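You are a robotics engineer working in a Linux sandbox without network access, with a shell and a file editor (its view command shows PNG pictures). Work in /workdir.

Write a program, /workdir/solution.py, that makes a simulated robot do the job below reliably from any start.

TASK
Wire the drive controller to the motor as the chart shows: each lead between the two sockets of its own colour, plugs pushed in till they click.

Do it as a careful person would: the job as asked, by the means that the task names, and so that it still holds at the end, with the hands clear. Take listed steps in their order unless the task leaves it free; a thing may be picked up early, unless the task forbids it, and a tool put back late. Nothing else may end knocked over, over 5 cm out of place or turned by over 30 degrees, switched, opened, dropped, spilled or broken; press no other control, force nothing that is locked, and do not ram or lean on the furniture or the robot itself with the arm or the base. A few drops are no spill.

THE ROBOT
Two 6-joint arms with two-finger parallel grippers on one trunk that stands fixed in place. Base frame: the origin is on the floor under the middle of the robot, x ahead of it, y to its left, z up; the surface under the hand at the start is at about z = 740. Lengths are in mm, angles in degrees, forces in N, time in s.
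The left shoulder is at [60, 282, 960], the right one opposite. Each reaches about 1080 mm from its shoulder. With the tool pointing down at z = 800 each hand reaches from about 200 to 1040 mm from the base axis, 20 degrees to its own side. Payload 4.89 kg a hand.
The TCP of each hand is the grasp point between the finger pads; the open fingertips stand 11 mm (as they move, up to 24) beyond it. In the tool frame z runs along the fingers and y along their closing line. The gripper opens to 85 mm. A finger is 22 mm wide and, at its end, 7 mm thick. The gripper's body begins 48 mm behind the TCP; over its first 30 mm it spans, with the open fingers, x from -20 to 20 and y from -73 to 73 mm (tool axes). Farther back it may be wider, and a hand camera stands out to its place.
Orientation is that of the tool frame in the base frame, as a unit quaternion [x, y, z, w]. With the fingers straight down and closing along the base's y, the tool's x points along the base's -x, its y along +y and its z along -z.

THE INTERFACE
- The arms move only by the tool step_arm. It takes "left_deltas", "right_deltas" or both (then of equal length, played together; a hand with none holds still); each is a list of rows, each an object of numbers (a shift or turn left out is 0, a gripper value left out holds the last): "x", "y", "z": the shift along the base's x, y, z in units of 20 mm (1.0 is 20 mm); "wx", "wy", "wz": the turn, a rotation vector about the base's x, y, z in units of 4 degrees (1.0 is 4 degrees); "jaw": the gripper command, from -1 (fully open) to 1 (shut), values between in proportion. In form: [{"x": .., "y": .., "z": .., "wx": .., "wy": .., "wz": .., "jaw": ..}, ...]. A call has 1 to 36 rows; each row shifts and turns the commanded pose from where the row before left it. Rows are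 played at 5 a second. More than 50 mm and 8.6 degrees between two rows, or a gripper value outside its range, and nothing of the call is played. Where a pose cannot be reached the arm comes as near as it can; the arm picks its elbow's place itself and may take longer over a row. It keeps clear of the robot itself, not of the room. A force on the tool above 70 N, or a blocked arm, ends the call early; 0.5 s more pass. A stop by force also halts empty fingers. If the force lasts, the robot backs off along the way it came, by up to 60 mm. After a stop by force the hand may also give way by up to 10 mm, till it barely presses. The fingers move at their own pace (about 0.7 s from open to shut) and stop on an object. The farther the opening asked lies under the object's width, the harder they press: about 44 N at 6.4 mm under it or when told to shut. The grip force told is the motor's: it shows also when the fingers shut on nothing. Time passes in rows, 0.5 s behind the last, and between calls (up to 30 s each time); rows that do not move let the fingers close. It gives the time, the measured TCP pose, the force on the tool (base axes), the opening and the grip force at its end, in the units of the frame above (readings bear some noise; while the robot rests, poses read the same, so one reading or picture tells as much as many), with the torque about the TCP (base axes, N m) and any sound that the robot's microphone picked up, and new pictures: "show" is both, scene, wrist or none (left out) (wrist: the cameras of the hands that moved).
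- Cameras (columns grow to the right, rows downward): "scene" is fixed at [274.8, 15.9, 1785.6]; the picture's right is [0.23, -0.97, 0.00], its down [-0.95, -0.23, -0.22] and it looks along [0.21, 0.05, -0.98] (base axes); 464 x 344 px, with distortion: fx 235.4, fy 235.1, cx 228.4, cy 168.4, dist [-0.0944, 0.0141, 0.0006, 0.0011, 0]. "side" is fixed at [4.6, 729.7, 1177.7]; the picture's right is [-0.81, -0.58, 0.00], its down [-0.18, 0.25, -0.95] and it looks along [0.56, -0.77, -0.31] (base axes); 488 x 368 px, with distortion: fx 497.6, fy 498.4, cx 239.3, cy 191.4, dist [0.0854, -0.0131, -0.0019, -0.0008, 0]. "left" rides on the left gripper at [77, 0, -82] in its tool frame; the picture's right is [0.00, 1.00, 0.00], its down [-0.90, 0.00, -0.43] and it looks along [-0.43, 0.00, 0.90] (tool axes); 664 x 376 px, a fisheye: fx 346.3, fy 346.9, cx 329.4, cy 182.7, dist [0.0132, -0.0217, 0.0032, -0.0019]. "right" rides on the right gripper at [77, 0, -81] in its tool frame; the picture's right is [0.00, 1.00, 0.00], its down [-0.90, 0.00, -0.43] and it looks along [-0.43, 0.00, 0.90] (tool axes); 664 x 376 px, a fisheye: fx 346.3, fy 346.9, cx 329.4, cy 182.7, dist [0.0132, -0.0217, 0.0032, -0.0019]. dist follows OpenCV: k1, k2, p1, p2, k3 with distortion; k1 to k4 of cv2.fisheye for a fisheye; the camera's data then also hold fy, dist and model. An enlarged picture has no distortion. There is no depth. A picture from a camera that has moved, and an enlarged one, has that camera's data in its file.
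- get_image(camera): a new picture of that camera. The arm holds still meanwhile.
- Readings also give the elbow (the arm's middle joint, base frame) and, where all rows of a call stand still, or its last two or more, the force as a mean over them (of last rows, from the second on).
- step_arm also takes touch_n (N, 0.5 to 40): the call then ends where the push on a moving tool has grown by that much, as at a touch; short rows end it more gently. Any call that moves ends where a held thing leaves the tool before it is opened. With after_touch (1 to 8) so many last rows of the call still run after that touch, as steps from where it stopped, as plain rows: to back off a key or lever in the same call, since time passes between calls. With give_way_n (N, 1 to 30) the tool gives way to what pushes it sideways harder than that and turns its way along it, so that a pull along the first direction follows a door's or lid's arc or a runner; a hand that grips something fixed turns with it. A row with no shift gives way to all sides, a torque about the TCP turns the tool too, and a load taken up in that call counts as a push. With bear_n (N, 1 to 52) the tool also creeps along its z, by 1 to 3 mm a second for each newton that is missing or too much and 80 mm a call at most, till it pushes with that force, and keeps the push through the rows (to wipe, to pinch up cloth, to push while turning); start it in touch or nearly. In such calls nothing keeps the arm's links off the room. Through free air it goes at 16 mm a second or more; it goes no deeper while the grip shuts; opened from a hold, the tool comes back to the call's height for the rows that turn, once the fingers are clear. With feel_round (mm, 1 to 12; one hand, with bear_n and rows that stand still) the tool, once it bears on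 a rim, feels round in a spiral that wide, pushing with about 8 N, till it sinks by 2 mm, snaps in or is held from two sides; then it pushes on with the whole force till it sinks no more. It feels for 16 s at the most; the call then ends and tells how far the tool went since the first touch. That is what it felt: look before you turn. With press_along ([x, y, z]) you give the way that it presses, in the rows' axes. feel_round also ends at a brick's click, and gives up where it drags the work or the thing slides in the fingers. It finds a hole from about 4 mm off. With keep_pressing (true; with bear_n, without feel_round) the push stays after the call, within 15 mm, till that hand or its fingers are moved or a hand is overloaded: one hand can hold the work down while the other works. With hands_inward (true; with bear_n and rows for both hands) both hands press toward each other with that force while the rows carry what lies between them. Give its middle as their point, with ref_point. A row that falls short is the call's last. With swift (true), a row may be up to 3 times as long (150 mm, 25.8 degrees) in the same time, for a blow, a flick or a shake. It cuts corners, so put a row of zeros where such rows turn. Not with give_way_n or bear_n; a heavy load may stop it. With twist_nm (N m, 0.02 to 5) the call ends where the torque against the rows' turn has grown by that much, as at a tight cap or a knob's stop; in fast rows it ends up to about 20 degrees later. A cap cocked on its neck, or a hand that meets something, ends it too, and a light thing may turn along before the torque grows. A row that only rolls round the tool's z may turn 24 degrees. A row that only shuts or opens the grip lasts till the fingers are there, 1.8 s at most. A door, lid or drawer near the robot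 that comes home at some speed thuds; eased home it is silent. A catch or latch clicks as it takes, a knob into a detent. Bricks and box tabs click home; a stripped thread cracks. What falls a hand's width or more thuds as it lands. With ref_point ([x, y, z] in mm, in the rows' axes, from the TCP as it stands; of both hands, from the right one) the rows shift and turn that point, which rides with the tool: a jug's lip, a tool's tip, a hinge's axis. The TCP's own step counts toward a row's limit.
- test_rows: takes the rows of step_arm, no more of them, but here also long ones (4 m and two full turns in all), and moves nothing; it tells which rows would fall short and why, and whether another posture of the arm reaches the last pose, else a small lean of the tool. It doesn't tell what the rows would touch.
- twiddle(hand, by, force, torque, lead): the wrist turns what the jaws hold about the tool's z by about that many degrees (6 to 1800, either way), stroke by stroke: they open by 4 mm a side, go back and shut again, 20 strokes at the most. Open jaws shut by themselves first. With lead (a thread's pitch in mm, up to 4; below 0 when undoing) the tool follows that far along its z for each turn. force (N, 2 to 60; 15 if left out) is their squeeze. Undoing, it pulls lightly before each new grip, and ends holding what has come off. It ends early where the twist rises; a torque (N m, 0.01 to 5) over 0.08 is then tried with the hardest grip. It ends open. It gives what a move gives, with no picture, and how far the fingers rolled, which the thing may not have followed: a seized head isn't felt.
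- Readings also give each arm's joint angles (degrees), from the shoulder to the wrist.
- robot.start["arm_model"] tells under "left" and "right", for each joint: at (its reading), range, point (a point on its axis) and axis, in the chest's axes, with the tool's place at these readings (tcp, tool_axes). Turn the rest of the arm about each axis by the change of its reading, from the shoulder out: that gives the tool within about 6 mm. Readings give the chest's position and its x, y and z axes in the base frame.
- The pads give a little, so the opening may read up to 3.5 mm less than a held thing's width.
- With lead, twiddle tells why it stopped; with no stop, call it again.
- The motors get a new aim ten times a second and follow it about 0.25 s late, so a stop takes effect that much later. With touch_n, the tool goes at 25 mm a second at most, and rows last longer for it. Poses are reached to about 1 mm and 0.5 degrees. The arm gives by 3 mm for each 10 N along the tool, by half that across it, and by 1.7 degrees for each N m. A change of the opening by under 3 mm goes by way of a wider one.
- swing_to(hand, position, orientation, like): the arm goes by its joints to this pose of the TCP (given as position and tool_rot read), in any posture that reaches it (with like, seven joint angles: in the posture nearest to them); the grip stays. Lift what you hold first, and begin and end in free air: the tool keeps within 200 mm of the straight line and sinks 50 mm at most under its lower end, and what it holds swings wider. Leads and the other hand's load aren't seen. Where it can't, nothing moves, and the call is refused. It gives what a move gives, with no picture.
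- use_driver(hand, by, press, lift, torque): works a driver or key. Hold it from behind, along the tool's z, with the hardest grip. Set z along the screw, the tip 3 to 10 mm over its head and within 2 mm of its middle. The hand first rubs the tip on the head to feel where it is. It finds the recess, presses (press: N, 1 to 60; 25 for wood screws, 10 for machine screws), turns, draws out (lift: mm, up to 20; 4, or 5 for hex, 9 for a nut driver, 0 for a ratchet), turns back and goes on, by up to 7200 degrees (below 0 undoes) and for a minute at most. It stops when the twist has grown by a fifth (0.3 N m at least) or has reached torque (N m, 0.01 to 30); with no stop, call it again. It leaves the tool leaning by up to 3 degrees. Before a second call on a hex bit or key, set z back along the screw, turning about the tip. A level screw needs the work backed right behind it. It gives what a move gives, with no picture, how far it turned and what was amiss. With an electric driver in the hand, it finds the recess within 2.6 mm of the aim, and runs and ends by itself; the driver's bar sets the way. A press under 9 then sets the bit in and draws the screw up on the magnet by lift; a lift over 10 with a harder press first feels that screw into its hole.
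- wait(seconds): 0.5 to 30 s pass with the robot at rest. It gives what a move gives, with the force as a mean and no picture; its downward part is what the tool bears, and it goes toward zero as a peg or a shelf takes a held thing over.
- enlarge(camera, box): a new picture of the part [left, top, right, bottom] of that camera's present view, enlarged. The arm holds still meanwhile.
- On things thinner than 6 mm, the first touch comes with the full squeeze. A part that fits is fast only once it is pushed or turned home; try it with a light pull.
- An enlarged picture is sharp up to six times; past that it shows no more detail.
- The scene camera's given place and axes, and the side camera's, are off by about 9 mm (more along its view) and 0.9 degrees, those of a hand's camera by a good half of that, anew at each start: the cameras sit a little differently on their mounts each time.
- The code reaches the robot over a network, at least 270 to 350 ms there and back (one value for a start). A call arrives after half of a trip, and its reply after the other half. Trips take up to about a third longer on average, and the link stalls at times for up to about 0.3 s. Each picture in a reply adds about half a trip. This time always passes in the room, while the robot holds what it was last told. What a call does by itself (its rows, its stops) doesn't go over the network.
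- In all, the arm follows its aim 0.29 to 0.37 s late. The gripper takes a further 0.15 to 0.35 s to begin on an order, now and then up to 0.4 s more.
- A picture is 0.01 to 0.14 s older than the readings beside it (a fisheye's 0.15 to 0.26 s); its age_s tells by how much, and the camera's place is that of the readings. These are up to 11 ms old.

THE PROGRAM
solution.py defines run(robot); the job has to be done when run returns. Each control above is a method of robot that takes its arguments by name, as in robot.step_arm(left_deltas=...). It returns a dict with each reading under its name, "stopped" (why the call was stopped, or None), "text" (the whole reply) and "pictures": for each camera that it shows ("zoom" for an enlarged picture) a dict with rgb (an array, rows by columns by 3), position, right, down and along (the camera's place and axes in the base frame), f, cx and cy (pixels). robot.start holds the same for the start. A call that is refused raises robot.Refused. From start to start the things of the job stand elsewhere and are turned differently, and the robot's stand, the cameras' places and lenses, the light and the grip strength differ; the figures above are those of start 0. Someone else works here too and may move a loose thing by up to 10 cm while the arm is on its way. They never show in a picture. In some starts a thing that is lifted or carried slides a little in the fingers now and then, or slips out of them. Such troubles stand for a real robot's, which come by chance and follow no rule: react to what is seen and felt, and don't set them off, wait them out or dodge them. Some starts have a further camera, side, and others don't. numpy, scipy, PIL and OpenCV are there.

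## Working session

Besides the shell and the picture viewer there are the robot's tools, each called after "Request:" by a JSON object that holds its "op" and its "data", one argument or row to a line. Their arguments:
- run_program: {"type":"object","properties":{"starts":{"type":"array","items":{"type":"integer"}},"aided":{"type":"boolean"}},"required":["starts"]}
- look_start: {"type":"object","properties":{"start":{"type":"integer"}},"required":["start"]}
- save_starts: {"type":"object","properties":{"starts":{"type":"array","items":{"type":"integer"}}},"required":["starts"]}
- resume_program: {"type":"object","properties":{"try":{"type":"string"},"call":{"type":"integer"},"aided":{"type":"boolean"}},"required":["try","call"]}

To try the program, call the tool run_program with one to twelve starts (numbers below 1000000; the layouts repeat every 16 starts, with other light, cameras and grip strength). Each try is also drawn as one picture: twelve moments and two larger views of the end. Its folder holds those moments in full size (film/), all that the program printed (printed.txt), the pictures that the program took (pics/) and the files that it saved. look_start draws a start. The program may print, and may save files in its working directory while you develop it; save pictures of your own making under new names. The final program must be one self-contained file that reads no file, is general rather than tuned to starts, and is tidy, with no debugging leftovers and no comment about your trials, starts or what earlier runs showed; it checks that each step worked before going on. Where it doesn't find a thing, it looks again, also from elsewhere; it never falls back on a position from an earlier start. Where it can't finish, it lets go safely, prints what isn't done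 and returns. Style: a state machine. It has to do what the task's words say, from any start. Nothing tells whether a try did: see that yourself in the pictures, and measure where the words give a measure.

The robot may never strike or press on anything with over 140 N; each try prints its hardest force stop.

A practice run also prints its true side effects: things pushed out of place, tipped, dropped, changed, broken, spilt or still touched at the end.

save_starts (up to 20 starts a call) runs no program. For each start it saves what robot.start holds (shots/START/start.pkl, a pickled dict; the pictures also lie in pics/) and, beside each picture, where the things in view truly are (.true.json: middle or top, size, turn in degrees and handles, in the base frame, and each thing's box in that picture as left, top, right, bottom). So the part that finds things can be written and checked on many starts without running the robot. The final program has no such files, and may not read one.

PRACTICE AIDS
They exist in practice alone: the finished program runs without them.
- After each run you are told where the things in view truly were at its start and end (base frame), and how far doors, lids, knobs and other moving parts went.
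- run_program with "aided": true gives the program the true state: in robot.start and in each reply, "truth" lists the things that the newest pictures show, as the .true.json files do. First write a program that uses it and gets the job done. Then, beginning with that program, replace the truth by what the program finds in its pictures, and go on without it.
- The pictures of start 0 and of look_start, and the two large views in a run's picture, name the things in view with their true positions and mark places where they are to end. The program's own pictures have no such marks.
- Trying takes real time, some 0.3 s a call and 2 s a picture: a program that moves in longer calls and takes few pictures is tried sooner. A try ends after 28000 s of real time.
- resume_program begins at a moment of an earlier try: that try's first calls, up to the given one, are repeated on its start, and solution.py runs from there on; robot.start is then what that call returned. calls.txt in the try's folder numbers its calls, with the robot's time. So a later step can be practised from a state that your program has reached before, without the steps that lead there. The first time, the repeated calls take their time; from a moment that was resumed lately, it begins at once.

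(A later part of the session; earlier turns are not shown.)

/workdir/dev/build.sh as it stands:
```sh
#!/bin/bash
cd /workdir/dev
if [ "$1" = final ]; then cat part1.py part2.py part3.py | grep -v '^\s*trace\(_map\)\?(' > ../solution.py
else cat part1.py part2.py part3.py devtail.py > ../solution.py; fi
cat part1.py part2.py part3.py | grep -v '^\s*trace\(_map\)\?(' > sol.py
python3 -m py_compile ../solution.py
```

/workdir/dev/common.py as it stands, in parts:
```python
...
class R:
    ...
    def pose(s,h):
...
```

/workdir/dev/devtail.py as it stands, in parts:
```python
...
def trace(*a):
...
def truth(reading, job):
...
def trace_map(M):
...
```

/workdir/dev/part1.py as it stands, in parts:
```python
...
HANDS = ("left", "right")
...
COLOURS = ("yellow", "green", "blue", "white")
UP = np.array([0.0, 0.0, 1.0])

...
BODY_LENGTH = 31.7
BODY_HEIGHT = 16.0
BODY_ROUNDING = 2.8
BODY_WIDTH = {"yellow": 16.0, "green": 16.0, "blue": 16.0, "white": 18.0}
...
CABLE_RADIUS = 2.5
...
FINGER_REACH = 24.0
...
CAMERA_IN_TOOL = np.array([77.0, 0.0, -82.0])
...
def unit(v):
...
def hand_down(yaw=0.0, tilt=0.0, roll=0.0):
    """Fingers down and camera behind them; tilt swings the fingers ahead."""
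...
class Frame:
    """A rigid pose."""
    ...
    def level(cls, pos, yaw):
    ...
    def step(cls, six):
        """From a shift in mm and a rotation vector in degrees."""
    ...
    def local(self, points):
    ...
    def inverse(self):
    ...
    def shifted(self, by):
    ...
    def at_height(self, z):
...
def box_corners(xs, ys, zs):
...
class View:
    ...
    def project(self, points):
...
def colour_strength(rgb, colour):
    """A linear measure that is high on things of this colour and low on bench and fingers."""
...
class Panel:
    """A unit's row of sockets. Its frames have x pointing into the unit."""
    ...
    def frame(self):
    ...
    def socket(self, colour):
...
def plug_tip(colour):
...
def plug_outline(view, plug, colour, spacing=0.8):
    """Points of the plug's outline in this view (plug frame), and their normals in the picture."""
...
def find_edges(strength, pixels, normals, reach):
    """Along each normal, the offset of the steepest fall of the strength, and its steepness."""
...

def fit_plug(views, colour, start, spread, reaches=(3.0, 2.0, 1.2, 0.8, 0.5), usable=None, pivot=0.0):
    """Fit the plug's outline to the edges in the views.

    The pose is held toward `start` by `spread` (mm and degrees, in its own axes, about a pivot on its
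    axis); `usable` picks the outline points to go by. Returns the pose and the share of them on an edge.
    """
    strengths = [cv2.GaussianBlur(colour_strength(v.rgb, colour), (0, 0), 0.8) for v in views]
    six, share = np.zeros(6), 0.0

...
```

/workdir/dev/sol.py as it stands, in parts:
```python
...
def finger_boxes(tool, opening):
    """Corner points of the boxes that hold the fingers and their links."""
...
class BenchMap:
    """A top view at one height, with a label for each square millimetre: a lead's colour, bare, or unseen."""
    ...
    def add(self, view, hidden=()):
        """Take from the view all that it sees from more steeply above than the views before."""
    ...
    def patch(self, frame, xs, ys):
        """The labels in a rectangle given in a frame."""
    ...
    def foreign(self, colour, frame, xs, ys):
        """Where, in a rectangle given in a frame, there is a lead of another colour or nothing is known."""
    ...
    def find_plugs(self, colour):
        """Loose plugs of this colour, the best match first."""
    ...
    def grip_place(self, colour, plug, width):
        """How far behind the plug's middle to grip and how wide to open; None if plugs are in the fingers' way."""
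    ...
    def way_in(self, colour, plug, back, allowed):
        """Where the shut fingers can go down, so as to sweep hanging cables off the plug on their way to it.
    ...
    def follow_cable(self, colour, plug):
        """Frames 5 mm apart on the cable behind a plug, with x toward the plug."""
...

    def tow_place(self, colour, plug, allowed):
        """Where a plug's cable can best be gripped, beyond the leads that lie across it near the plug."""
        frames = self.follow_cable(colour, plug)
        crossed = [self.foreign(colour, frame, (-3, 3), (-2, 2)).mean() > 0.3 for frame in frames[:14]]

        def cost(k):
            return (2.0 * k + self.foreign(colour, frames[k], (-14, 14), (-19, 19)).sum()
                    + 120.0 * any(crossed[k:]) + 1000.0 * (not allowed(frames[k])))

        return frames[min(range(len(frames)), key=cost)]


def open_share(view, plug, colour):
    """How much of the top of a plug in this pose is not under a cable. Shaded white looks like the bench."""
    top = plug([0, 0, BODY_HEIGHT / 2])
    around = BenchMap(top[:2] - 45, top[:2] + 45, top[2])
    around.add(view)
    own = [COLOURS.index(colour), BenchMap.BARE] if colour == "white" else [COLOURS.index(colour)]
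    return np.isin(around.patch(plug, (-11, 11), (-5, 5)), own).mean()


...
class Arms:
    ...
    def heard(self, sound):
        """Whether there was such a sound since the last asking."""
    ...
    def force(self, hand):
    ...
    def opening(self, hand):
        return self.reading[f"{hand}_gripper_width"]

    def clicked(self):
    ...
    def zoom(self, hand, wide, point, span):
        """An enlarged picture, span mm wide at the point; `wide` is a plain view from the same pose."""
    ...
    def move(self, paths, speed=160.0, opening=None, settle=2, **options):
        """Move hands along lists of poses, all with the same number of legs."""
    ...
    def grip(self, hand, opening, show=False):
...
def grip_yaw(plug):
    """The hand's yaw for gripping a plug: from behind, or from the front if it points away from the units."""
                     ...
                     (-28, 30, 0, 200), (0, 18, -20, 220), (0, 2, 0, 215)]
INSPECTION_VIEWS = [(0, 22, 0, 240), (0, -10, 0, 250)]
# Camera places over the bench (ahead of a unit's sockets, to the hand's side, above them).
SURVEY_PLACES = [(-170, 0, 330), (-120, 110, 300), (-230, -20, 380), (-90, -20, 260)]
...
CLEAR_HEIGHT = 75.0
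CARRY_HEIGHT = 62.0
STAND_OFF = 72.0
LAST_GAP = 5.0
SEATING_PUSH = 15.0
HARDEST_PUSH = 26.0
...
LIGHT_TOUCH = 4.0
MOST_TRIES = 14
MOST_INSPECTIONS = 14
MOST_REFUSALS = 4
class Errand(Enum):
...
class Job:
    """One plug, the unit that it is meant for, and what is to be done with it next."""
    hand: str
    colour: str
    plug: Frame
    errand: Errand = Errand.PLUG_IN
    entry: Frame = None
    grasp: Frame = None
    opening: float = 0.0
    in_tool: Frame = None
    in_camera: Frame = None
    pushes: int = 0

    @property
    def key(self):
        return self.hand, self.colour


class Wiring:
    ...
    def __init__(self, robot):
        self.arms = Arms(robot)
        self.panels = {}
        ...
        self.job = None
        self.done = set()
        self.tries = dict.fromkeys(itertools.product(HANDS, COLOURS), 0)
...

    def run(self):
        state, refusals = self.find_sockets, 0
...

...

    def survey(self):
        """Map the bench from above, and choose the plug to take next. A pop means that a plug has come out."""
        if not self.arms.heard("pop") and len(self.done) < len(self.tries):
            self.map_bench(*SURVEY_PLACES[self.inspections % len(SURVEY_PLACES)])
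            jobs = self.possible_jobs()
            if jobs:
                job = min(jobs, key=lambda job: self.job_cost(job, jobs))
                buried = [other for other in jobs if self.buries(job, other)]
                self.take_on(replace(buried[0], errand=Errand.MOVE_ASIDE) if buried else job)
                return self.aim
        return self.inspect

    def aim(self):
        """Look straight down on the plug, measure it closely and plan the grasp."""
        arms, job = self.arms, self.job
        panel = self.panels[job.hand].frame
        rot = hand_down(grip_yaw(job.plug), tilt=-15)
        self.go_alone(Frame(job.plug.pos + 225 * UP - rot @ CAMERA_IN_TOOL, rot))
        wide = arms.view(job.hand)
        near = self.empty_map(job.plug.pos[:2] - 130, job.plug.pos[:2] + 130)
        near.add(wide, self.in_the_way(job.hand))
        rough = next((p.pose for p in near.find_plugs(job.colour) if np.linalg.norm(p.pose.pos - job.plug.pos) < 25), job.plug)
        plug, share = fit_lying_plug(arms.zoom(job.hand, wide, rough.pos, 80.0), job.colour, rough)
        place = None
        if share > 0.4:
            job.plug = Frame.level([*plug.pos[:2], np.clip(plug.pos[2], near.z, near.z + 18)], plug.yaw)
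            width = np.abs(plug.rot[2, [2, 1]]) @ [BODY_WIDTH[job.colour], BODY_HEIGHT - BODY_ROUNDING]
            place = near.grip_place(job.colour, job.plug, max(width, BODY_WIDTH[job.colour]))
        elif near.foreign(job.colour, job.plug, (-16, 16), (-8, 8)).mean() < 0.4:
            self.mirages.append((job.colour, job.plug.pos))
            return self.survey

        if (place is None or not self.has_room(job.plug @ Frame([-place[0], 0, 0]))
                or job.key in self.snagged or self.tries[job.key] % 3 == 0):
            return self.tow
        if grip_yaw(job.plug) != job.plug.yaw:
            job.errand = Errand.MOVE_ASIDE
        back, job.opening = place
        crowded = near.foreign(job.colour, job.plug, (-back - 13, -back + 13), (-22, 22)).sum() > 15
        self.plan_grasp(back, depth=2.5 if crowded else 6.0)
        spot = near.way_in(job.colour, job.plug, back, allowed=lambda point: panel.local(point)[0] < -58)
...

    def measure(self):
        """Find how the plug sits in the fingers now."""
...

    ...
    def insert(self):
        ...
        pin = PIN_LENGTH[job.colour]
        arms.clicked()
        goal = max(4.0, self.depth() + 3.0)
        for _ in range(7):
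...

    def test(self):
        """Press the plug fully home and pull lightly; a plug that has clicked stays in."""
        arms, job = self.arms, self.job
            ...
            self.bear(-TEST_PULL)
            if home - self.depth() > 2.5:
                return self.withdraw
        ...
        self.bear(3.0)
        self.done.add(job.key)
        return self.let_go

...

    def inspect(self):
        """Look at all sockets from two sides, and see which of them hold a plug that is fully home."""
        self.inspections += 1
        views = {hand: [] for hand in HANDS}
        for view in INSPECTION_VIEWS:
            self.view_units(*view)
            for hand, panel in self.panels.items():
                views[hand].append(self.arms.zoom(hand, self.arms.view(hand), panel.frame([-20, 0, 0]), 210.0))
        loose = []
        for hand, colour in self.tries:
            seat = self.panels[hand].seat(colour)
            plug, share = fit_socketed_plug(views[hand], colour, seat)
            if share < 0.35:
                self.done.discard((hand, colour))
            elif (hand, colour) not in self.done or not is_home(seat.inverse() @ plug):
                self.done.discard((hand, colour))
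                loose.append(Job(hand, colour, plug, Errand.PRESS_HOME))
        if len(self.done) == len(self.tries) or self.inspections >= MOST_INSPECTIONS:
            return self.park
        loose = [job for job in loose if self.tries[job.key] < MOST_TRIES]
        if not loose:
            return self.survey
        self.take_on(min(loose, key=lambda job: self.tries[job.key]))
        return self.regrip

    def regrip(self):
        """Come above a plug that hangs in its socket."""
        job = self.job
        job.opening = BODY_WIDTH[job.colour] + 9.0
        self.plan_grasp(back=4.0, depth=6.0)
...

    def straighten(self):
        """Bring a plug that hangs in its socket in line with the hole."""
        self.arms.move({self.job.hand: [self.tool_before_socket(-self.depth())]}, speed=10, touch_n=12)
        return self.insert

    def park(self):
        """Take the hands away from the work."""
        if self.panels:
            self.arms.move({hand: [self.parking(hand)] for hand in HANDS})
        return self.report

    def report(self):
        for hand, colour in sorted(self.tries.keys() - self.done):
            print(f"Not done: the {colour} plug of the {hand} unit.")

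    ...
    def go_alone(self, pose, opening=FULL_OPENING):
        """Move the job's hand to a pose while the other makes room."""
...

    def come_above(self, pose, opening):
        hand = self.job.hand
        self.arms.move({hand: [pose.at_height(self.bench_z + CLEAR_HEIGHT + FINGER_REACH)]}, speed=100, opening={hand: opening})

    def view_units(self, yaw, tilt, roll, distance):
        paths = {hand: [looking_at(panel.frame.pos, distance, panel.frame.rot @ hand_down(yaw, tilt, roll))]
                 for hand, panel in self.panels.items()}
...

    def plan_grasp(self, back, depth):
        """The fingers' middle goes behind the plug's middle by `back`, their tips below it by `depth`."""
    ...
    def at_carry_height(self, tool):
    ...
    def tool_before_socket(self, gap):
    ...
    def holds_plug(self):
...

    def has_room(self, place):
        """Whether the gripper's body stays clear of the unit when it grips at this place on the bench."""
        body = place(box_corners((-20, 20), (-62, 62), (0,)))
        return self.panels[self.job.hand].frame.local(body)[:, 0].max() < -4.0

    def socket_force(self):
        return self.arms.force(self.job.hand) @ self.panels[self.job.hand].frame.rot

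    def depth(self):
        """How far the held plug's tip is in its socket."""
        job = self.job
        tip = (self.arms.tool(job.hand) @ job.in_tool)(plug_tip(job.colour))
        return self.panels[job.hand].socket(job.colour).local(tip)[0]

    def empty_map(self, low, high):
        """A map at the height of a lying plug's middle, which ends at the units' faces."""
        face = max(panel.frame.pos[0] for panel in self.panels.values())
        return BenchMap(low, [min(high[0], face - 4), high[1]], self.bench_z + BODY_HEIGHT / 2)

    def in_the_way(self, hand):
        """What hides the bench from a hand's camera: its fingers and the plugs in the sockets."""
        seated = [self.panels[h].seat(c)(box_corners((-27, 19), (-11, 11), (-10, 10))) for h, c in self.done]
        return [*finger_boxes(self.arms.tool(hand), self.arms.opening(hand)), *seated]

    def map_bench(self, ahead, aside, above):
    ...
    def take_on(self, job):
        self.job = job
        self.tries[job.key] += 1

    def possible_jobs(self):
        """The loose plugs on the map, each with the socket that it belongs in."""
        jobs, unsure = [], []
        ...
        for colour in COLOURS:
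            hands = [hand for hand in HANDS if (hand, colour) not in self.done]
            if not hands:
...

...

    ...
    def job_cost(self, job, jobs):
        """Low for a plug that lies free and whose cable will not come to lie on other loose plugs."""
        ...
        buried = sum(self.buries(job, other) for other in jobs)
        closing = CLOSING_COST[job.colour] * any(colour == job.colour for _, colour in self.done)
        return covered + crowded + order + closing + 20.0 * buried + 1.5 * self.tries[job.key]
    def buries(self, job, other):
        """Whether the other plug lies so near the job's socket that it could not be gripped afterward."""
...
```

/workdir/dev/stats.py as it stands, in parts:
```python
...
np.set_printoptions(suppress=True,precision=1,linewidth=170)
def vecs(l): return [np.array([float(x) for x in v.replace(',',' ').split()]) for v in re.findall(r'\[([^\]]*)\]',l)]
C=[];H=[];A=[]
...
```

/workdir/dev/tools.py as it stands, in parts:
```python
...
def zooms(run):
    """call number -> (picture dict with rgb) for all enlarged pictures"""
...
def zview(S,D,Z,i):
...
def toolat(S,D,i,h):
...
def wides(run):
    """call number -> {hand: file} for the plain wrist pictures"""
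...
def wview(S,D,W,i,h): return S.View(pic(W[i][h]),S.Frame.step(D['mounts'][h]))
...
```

View /tmp/m.png

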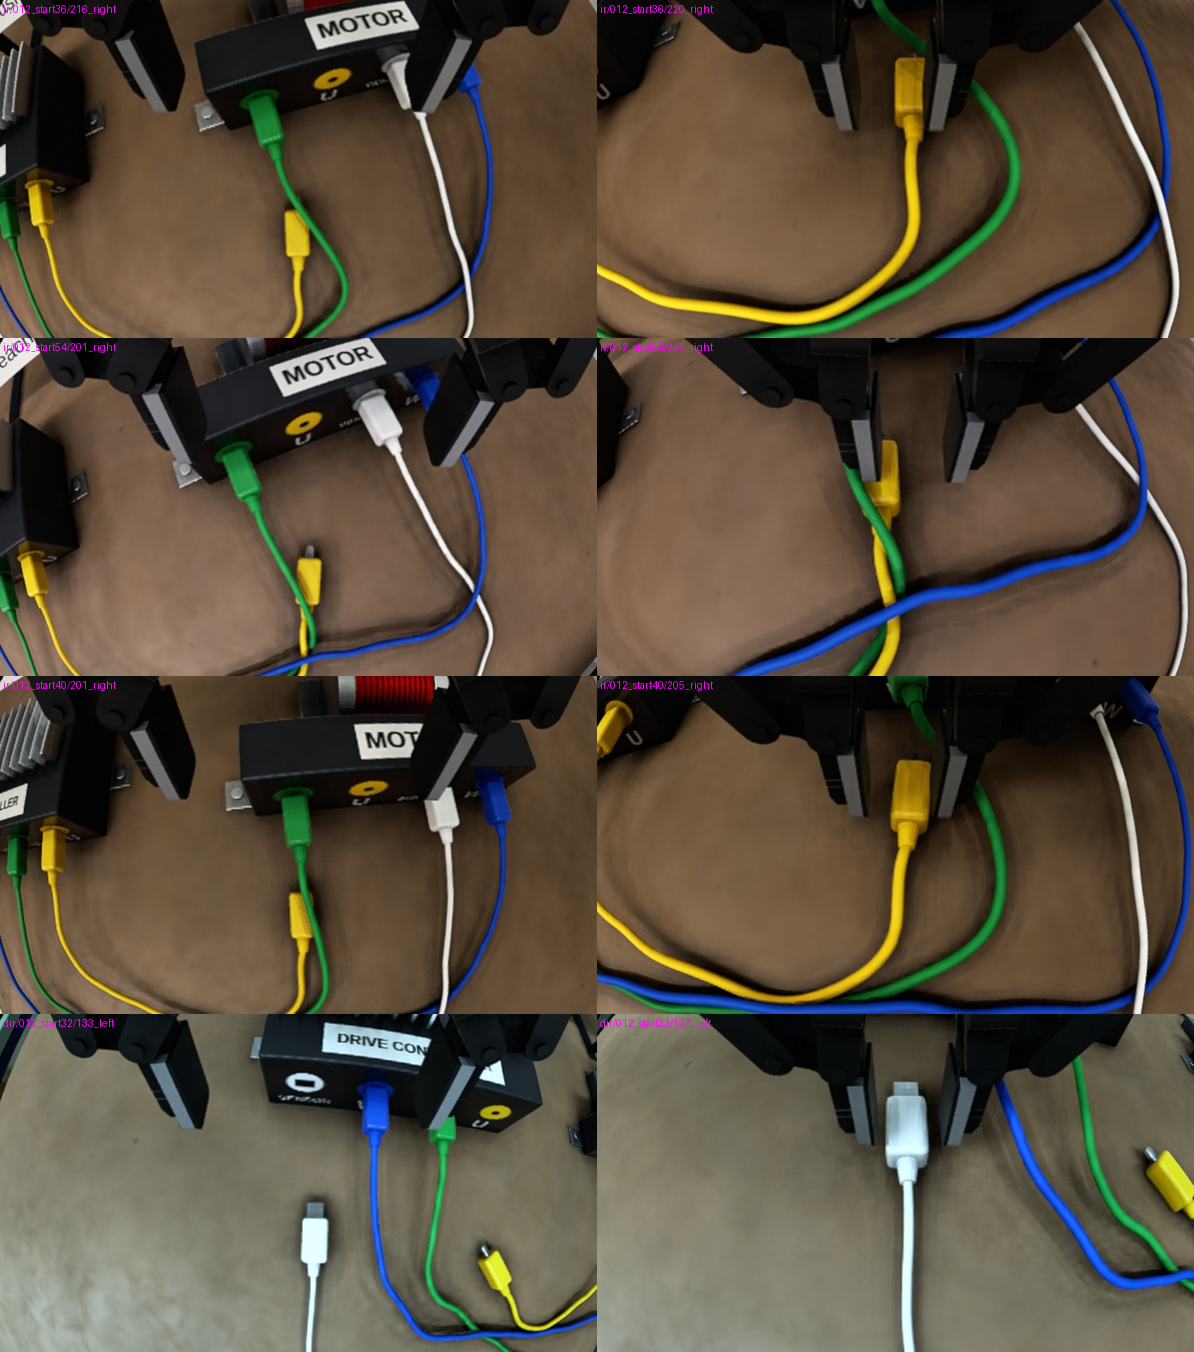

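```bash
cd /workdir/dev; python3 - <<'E'
def sub(s,a,b,n=1):
    assert s.count(a)==n,(a,s.count(a)); return s.replace(a,b)
def between(s,a,b,new):
    i=s.index(a); j=s.index(b,i) if b else len(s); return s[:i]+new+s[j:]
p=open('part1.py').read()
p=between(p,'def fit_plug(',None,'''def fit_plug(view, colour, start, spread, reaches=(3.0, 2.0, 1.2, 0.8, 0.5), usable=None, pivot=0.0):
    """Fit the plug's outline to the edges in the view.

    The pose is held toward `start` by `spread` (mm and degrees, in its own axes, about a pivot on its
    axis); `usable` picks the outline points to go by. Returns the pose and the share of them on an edge.
    """
    strength = cv2.GaussianBlur(colour_strength(view.rgb, colour), (0, 0), 0.8)
    hold = 1 / np.square(spread)
    six, share = np.zeros(6), 0.0

    def moved(x):
        return start @ Frame([pivot, 0, 0]) @ Frame.step(x) @ Frame([-pivot, 0, 0])

    for reach in reaches:
        plug = moved(six)
        points, normals, scale = plug_outline(view, plug, colour)
        if usable is not None:
            keep = usable(plug(points))
            points, normals = points[keep], normals[keep]
        if len(points) < 12:
            return plug, 0.0
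        pixels = view.project(plug(points))
        offset, steep = find_edges(strength, pixels, normals, max(reach * scale, 1.5))
        edges, weights = pixels + normals * offset[:, None], np.clip((steep - 2.0) / 8.0, 0, 1)

        def gaps(x):
            return ((view.project(moved(x)(points)) - edges) * normals).sum(axis=1) / scale

        tolerance = reach / 4
        for _ in range(4):
            gap = gaps(six)
            slope = np.stack([(gaps(six + 0.01 * e) - gap) / 0.01 for e in np.eye(6)], axis=1)
            trust = weights / (1 + (gap / tolerance) ** 2) / (3 * tolerance) ** 2
            six = six - np.linalg.solve(slope.T @ (slope * trust[:, None]) + np.diag(hold),
                                        slope.T @ (gap * trust) + hold * six)
        share = float(np.mean(weights * (np.abs(gaps(six)) < max(0.25, 0.6 / scale))))
    return moved(six), share


def best_fit(fits, enough):
    """The first of the fits whose share is enough, or else the best."""
    best = None
    for fit in fits:
        if best is None or fit[1] > best[1]:
            best = fit
        if best[1] > enough:
            break
    return best


def fit_lying_plug(view, colour, rough):
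    """The pose of a loose plug, which may lie rolled on top of cables."""
    starts = (rough @ Frame.step([0, 0, z, roll, 0, 0]) for z, roll in ((0, 0), (5, 20), (5, -20), (5, 40), (1, 90)))
    return best_fit((fit_plug(view, colour, start, (6, 6, 3, 8, 3, 10), (5, 3, 2, 1.2, 0.8, 0.5))
                     for start in starts), enough=0.8)


def fit_held_plug(view, colour, tool, last):
    """The pose of the plug between the fingers, where it may have slid from its last pose in the tool's frame."""

    def clear_of_pads(points):
        return np.abs(tool.local(points)[:, 1]) < BODY_WIDTH[colour] / 2 - 1.2

    def fit(pitch, z, x):
        start = tool @ last @ Frame.step([x, 0, z, 0, pitch, 0])
        plug, share = fit_plug(view, colour, start, (6, 1.5, 6, 3, 10, 3), usable=clear_of_pads)
        return plug, share - 0.005 * abs(((tool @ last).inverse() @ plug).six()[4])

    return best_fit(itertools.starmap(fit, itertools.product((0, 15, -15), (0, -5), (0, -6, 6))), enough=0.88)


def fit_socketed_plug(views, colour, seat):
    """The pose of a plug whose pin is in the socket, fully or not, from the first view that shows it well."""

    def clear_of_disc(points):
        return seat.local(points)[:, 0] < 4.0

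    starts = [seat @ Frame.step([-out, 0, -0.35 * droop, 0, -droop, 0]) for out, droop in ((0, 0), (3, 5), (7, 12))]
    return best_fit((fit_plug(view, colour, start, (5, 0.3, 0.3, 3, 8, 6), usable=clear_of_disc, pivot=BODY_LENGTH / 2 + 3)
                     for view in views for start in starts), enough=0.65)
''')
open('part1.py','w').write(p)

p=open('part2.py').read()
p=between(p,'    def tow_place(','def open_share','''    def tow_place(self, colour, plug, allowed):
        """Where a plug's cable can best be gripped, beyond the leads that lie across it; None if nowhere."""
        frames = self.follow_cable(colour, plug)
        crossed = [self.foreign(colour, frame, (-3, 3), (-2, 2)).mean() > 0.3 for frame in frames[:14]]

        def cost(k):
            return 2.0 * k + self.foreign(colour, frames[k], (-14, 14), (-19, 19)).sum() + 120.0 * any(crossed[k:])

        places = [k for k, frame in enumerate(frames)
                  if allowed(frame) and np.mean(self.patch(frame, (-8, 8), (-4, 4)) == COLOURS.index(colour)) > 0.3]
        return frames[min(places, key=cost)] if places else None


''')
open('part2.py','w').write(p)

p=open('part3.py').read()
p=sub(p,'INSPECTION_VIEWS = [(0, 22, 0, 240), (0, -10, 0, 250)]','INSPECTION_VIEWS = [(0, -10, 0, 250), (0, 22, 0, 240)]')
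p=sub(p,'MOST_INSPECTIONS = 14','MOST_INSPECTIONS = 30')
p=sub(p,'STAND_OFF = 72.0\n','STAND_OFF = 72.0\nSEATED_LENGTH = 58.0\n')
p=sub(p,'''    opening: float = 0.0
''','''    opening: float = 0.0
    tip_covered: bool = False
''')
p=between(p,'        self.done = set()','    def run(self)','''        self.seated = set()     # plugs that are in their sockets
        self.home = set()       # plugs that the last inspection saw fully home
        self.in_doubt = False   # whether a plug may hang half way in
        self.tries = dict.fromkeys(PLUGS, 0)
        self.setbacks = dict.fromkeys(PLUGS, 0)
        self.presses = dict.fromkeys(PLUGS, 0)
        self.mirages = []
        self.vain_surveys = 0
        self.inspections = 0

''')
p=between(p,'    def survey(self):','    def measure(self):','''    def survey(self):
        """Map the bench from above, and choose the plug to take next. A pop means that a plug has come out."""
        if self.arms.heard("pop") or self.in_doubt or self.seated == set(PLUGS):
            return self.inspect
        self.map_bench(*SURVEY_PLACES[self.vain_surveys % len(SURVEY_PLACES)])
        jobs = self.possible_jobs()
        if not jobs:
            self.vain_surveys += 1
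            return self.inspect if self.vain_surveys < 2 * len(SURVEY_PLACES) else self.park
        trace("COSTS", [(j.hand[0] + j.colour[0], round(float(self.job_cost(j, jobs)), 1)) for j in jobs])
        self.vain_surveys = 0
        job = min(jobs, key=lambda job: self.job_cost(job, jobs))
        buried = [other for other in jobs if self.buries(job, other)]
        self.take_on(replace(buried[0], errand=Errand.MOVE_ASIDE) if buried else job)
        return self.aim

    def aim(self):
        """Look straight down on the plug, measure it closely and plan the grasp."""
        job = self.job
        panel = self.panels[job.hand].frame
        rot = hand_down(grip_yaw(job.plug), tilt=-15)
        self.go_alone(Frame(job.plug.pos + 225 * UP - rot @ CAMERA_IN_TOOL, rot))
        near, plug, share = self.locate_plug()
        trace("aim", plug.six(), share, truth(self.arms.reading, job))
        if share < 0.4:
            self.mirages.append((job.colour, job.plug.pos))
            return self.tow if near.foreign(job.colour, job.plug, (-16, 16), (-8, 8)).mean() > 0.4 else self.rise

        job.plug = Frame.level([*plug.pos[:2], np.clip(plug.pos[2], near.z, near.z + 18)], plug.yaw)
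        width = np.abs(plug.rot[2, [2, 1]]) @ [BODY_WIDTH[job.colour], BODY_HEIGHT - BODY_ROUNDING]
        place = near.grip_place(job.colour, job.plug, max(width, BODY_WIDTH[job.colour]))
        if place is None or not self.has_room(job.plug @ Frame([-place[0], 0, 0])) or self.setbacks[job.key] > 2:
            return self.tow
        if grip_yaw(job.plug) != job.plug.yaw:
            job.errand = Errand.MOVE_ASIDE
        back, job.opening = place
        job.tip_covered = near.foreign(job.colour, job.plug, (0, 36), (-16, 16)).sum() > 90
        crowded = near.foreign(job.colour, job.plug, (-back - 13, -back + 13), (-22, 22)).sum() > 15
        self.plan_grasp(back, depth=2.5 if crowded else 6.0)
        spot = near.way_in(job.colour, job.plug, back, allowed=lambda point: panel.local(point)[0] < -SEATED_LENGTH)
        job.entry = Frame(job.plug([*spot, BODY_HEIGHT / 2 + 3.0 + FINGER_REACH]), job.grasp.rot)
        trace("plan", job.errand.name, back, job.opening, crowded, job.tip_covered, spot)
        return self.reach

    def tow(self):
        """Grip the cable of a plug that cannot be taken where it lies, and drag it away from the unit."""
        arms, job = self.arms, self.job
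        self.setbacks[job.key] = 0
        panel = self.panels[job.hand].frame
        place = self.map.tow_place(job.colour, job.plug, allowed=self.has_room)
        if place is None:
            return self.rise
        grasp = Frame([*place.pos[:2], self.bench_z + FINGER_REACH + 1.0], hand_down(grip_yaw(place)))
        self.come_above(grasp, opening=18.0)
        arms.move({job.hand: [grasp]}, speed=25, settle=1, touch_n=LIGHT_TOUCH)
        arms.grip(job.hand, 1.5)
        trace("tow", place.pos, place.yaw, arms.tool(job.hand).pos - grasp.pos, arms.opening(job.hand), arms.force(job.hand))
        if abs(arms.opening(job.hand) - 2 * CABLE_RADIUS) < 2.5:
            plug_x, grip_x = panel.local([job.plug.pos, grasp.pos])[:, 0]
            way = max(plug_x - grip_x + 10.0, plug_x + 115.0)
            end = grasp.shifted(-np.clip(way, 20.0, max(grip_x + 290.0, 20.0)) * panel.rot[:, 0])
            path = [grasp.shifted(14 * UP), end.shifted(14 * UP), end.shifted(5 * UP)]
            arms.move({job.hand: path}, speed=25, touch_n=LIGHT_TOUCH)
        return self.let_go

    def reach(self):
        """Bring the shut fingers just above the plug, pushing aside the cables that hang over it, and open them."""
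        arms, job = self.arms, self.job
        above = job.grasp.at_height(job.entry.pos[2])
        self.come_above(job.entry, opening=1.0)
        arms.move({job.hand: [job.entry, above]}, speed=25, settle=0, touch_n=LIGHT_TOUCH)
        trace("reach", arms.tool(job.hand).pos - job.grasp.pos, arms.force(job.hand), truth(arms.reading, job))
        arms.grip(job.hand, job.opening, show=True)
        return self.centre if np.linalg.norm(arms.tool(job.hand).pos - above.pos) < 5.0 else self.rise

    def centre(self):
        """Look between the open fingers, and follow the plug if it has shifted."""
        arms, job = self.arms, self.job
        for _ in range(3):
            _, plug, share = self.locate_plug()
            trace("centre", (job.plug.inverse() @ plug).six(), share, plug.six(), truth(arms.reading, job))
            shift = Frame.level([*plug.pos[:2], job.plug.pos[2]], plug.yaw) @ job.plug.inverse()
            ahead, aside, _ = job.plug.local(plug.pos)
            if share < 0.3 or (abs(ahead) < 3.5 and abs(aside) < 1.5):
                break
            job.plug, job.grasp = shift @ job.plug, shift @ job.grasp
            if not self.has_room(Frame.level(job.grasp.pos, job.plug.yaw)):
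                return self.rise
            arms.move({job.hand: [job.grasp.at_height(job.entry.pos[2])]}, speed=15, touch_n=LIGHT_TOUCH, show=True)
        return self.grasp

    def grasp(self):
        """Go down around the plug, close on it, and see that it is alone between the fingers."""
        arms, job = self.arms, self.job
        arms.move({job.hand: [job.grasp]}, speed=25, settle=1, touch_n=LIGHT_TOUCH)
        trace("down", arms.tool(job.hand).pos - job.grasp.pos, arms.force(job.hand))
        if arms.tool(job.hand).pos[2] - FINGER_REACH > job.plug.pos[2] + 1.5:
            return self.rise
        arms.grip(job.hand, 0.0, show=True)
        tool = arms.tool(job.hand)
        job.in_tool = tool.inverse() @ job.plug
        job.in_tool.pos[1] = 0.0
        bare = open_share(arms.view(job.hand), tool @ job.in_tool, job.colour)
        trace("grip", arms.opening(job.hand), arms.reading[job.hand + "_grip_force"], "bare", bare, truth(arms.reading, job))
        if job.errand is Errand.PRESS_HOME:
            return self.straighten if self.holds_plug() else self.let_go
        if job.colour == "white" and abs(arms.opening(job.hand) - BODY_HEIGHT) < 0.7:
            job.errand = Errand.ROLL_OVER
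        elif not self.holds_plug():
            return self.let_go
        fussy = job.errand is Errand.PLUG_IN and self.tries[job.key] < 3
        return self.carry if bare > (0.85 if fussy else 0.3) else self.let_go

    def carry(self):
        """Draw the plug from under any cable on its tip, lift it over the other leads and bring it near its socket."""
        arms, job = self.arms, self.job
        start = arms.tool(job.hand).shifted(4 * UP)
        path = [start, start.shifted(-30 * job.plug.rot[:, 0])] if job.tip_covered else [start]
        path.append(self.at_carry_height(path[-1]))
        if job.errand is Errand.PLUG_IN:
            path.append(self.at_carry_height(self.tool_before_socket(STAND_OFF)))
        snagged = arms.move({job.hand: path}, speed=25, touch_n=LIGHT_TOUCH, show=True)
        trace("carry", arms.force(job.hand), arms.opening(job.hand), truth(arms.reading, job))
        if arms.opening(job.hand) < BODY_HEIGHT / 2:
            return self.let_go
        if snagged:
            self.setbacks[job.key] += 1
            arms.move({job.hand: [arms.tool(job.hand).at_height(start.pos[2])]}, speed=25, touch_n=10)
            return self.let_go
        return self.measure if job.errand is Errand.PLUG_IN and self.holds_plug() else self.set_down

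''')
p=sub(p,'''        arms.clicked()
        goal''','''        self.in_doubt = True
        arms.clicked()
        goal''')
p=sub(p,'''        """Press the plug fully home and pull lightly; a plug that has clicked stays in."""''','''        """Press the plug fully home and pull lightly; one that has clicked, with nothing pinched, stays put."""''')
p=sub(p,'home - self.depth() > 2.5','home - self.depth() > 1.2')
p=sub(p,'''        self.done.add(job.key)
''','''        self.seated.add(job.key)
        self.in_doubt = job.errand is Errand.PRESS_HOME
''')
p=between(p,'    def inspect(self):','    def regrip(self):','''    def inspect(self):
        """Look at all sockets from two sides, and see which of them hold a plug that is fully home."""
        self.inspections += 1
        views = {hand: [] for hand in HANDS}
        for view in INSPECTION_VIEWS:
            self.view_units(*view)
            for hand, panel in self.panels.items():
                views[hand].append(self.arms.zoom(hand, self.arms.view(hand), panel.frame([-20, 0, 0]), 210.0))
        self.seated, self.home, hanging = set(), set(), []
        for key in PLUGS:
            hand, colour = key
            seat = self.panels[hand].seat(colour)
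            plug, share = fit_socketed_plug(views[hand], colour, seat)
            trace("seat", hand, colour, (seat.inverse() @ plug).six(), share)
            if share > 0.35:
                self.seated.add(key)
                if seat.local(plug.pos)[0] > (-1.6 if self.presses[key] else -1.0):
                    self.home.add(key)
                elif self.tries[key] < MOST_TRIES:
                    hanging.append(Job(hand, colour, plug, Errand.PRESS_HOME))
        self.in_doubt = bool(hanging)
        if self.inspections >= MOST_INSPECTIONS or (self.seated == set(PLUGS) and not hanging):
            return self.park
        if not hanging:
            return self.survey
        self.take_on(min(hanging, key=lambda job: self.tries[job.key]))
        return self.regrip

''')
p=between(p,'    def straighten(self):','    def park(self):','''    def straighten(self):
        """Bring a plug that hangs in its socket in line with the hole; if pressing has not helped, begin anew."""
        key = self.job.key
        self.arms.move({self.job.hand: [self.tool_before_socket(-self.depth())]}, speed=10, touch_n=12)
        self.presses[key] += 1
        if self.presses[key] % 3 == 0 and self.tries[key] < MOST_TRIES - 4:
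            return self.withdraw
        return self.insert

''')
p=sub(p,'sorted(self.tries.keys() - self.done)','sorted(set(PLUGS) - self.home)')
p=between(p,'    def come_above(','    def view_units','''    def come_above(self, pose, opening):
        hand = self.job.hand
        heights = self.arms.tool(hand).pos[2], self.bench_z + CLEAR_HEIGHT + FINGER_REACH
        self.arms.move({hand: [pose.at_height(z) for z in heights]}, speed=100, opening={hand: opening})

''')
p=between(p,'    def has_room(','    def socket_force','''    def has_room(self, place):
        """Whether the gripper stays clear of the unit and the plugs in it when it grips at this place on the bench."""
        body = self.panels[self.job.hand].frame.local(place(box_corners((-20, 20), (-62, 62), (0,))))
        fingers = place(box_corners((-11, 11), (-21, -10, 0, 10, 21), (0,)))
        return body[:, 0].max() < -4.0 and not any(
            x > -SEATED_LENGTH and abs(y) < 11.0
            for hand, colour in self.seated for x, y, _ in self.panels[hand].socket(colour).local(fingers))

    def locate_plug(self):
        """A map around the job's plug, with the plug's fitted pose and the share of its outline that was seen."""
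        arms, job = self.arms, self.job
        wide = arms.view(job.hand)
        near = self.empty_map(job.plug.pos[:2] - 130, job.plug.pos[:2] + 130)
        near.add(wide, self.in_the_way(job.hand))
        trace_map(near)
        found = [p.pose for p in near.find_plugs(job.colour) if np.linalg.norm(p.pose.pos - job.plug.pos) < 25]
        close = arms.zoom(job.hand, wide, (found + [job.plug])[0].pos, 80.0)
        return near, *best_fit((fit_lying_plug(close, job.colour, rough) for rough in found + [job.plug]), enough=0.7)

''')
p=sub(p,'for h, c in self.done]','for h, c in self.seated]')
p=sub(p,'''        self.tries[job.key] += 1
''','''        self.tries[job.key] += 1
        self.setbacks[job.key] += 1
        self.home.discard(job.key)
''')
p=sub(p,'(hand, colour) not in self.done]','(hand, colour) not in self.seated]')
p=sub(p,'for _, colour in self.done)','for _, colour in self.seated)')
open('part3.py','w').write(p)
p=open('part1.py').read()
p=sub(p,'''UP = np.array''','''PLUGS = tuple(itertools.product(HANDS, COLOURS))
UP = np.array''')
open('part1.py','w').write(p)
E
./build.sh; grep -n "self.done\|snagged\|is_home" part3.py; cat > t8.py <<'E'
from tools import *
import sol as S, sys, glob, os, re
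# replay the centre look and the held fit of recorded runs with the present code
class A: pass
res=[];hres=[]
for run in sys.argv[1:]:
    D,Z=zooms(run); _,W=wides(run); L=D['log']; P={h:S.Panel(c) for h,c in D['panels'].items()}
    lines=open(f'../runs/{run}/trace.txt').read().split('\n')
    def vecs(l): return [np.array([float(x) for x in v.replace(',',' ').split()]) for v in re.findall(r'\[([^\]]*)\]',l)]
    for k,l in enumerate(lines):
        if l.startswith('JOB'): h,c=l.split()[1:3]
        if l.startswith('aim'): aim=S.Frame.step(vecs(l)[0]); aim=S.Frame.level([*aim.pos[:2],max(aim.pos[2],748)],aim.yaw)
        if l.startswith('== centre') and 'TRUE' in lines[k+1]:
            i=int(l.split('@')[1]); wide=wview(S,D,W,i,h); close=zview(S,D,Z,i+1); t=vecs(lines[k+1])[-1]
            near=S.BenchMap(aim.pos[:2]-130,[min(aim.pos[0]+130,P[h].frame.pos[0]-4),aim.pos[1]+130],748)
            near.add(wide,[*S.finger_boxes(toolat(S,D,i,h),L[i-1][2][h+'_gripper_width'])])
            found=[p.pose for p in near.find_plugs(c) if np.linalg.norm(p.pose.pos-aim.pos)<25]
            plug,share=S.best_fit((S.fit_lying_plug(close,c,r) for r in found+[aim]),.7)
            res.append((run,c,len(found),share,aim.local(t)[:2],(plug.pos-t),(found[0].pos-t)[:2] if found else None))
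        if l.startswith('== measure') and 'TRUE' in lines[k+1]:
            i=int(l.split('@')[1]); tool=toolat(S,D,i,h); v=vecs(lines[k+1]); close=zview(S,D,Z,i+1)
            last=tool.inverse()@S.Frame.step(v[2])@S.Frame.step(v[1]).inverse()
            plug,share=S.fit_held_plug(close,c,tool,last); tp=90-float(lines[k+1].split()[-1])
            true=S.Frame.step([*v[3],0,tp,0]); hres.append((run,c,share,plug.pos-v[3],plug.six()[4]-tp,plug(S.plug_tip(c))-true(S.plug_tip(c)),S.Frame.step(v[2])(S.plug_tip(c))-true(S.plug_tip(c))))
print(len(res),'no rough',sum(r[2]==0 for r in res))
for r in res:
    if r[3]<.8 or np.abs(r[5][:2]).max()>2.5: print(*r)
print(len(hres),'tip sd new',np.std([r[5] for r in hres],0),'old',np.std([r[6] for r in hres],0))
for r in hres:
    if r[2]<.85 or abs(r[4])>4: print(*r)
E
time python3 t8.py 012_start36 012_start54 012_start40 012_start61 012_start33 012_start42 012_start32
```

```text
354:        snagged = arms.move({job.hand: path}, speed=25, touch_n=LIGHT_TOUCH, show=True)
358:        if snagged:
62 no rough 4
012_start36 white 1 1.0 [ 2.59 -0.06] [-2.5   0.27  0.37] [-4.55 -1.53]
012_start36 yellow 0 0.26020413637161255 [15.46 -8.49] [-13.58  10.71   4.65] None
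012_start36 yellow 1 0.7877997159957886 [ 3.14 -6.41] [ 1.5   0.5  -0.02] [-2.15  2.81]
012_start54 yellow 0 0.21663939952850342 [-4.16 13.48] [ -0.07 -10.27   2.09] None
012_start54 yellow 0 0.17621487379074097 [-2.73 18.84] [ -3.56 -14.38   2.57] None
012_start54 yellow 1 0.7672948241233826 [ 1.8  -7.67] [-0.05  0.09  1.45] [-2.14  1.88]
012_start61 white 1 1.0 [ 2.31 -0.79] [-2.51 -0.44  0.82] [-6.37 -1.41]
58 tip sd new [1.08 0.64 0.97] old [1.12 0.65 1.01]
012_start40 green 0.760365067264397 [-0.95  1.33  4.18] 8.867709613329327 [-1.26  1.47  0.19] [-1.15  1.53  0.26]
012_start61 yellow 0.9173690771168469 [ 0.05  0.84 -1.52] -8.362238438973037 [0.49 0.44 2.22] [ 0.43  0.62 -1.13]
012_start33 green 0.7303316352992841 [ 0.67 -0.4   0.  ] 1.1129047669616212 [ 0.7  -0.25 -0.5 ] [ 0.77 -0.22 -0.39]
012_start33 green 0.682257379802979 [ 2.13 -1.24 -2.23] -13.017294268946682 [ 1.47 -1.03  3.59] [ 0.8  -1.71  0.72]
real	0m36.027s
user	0m33.774s
sys	0m0.440s
```

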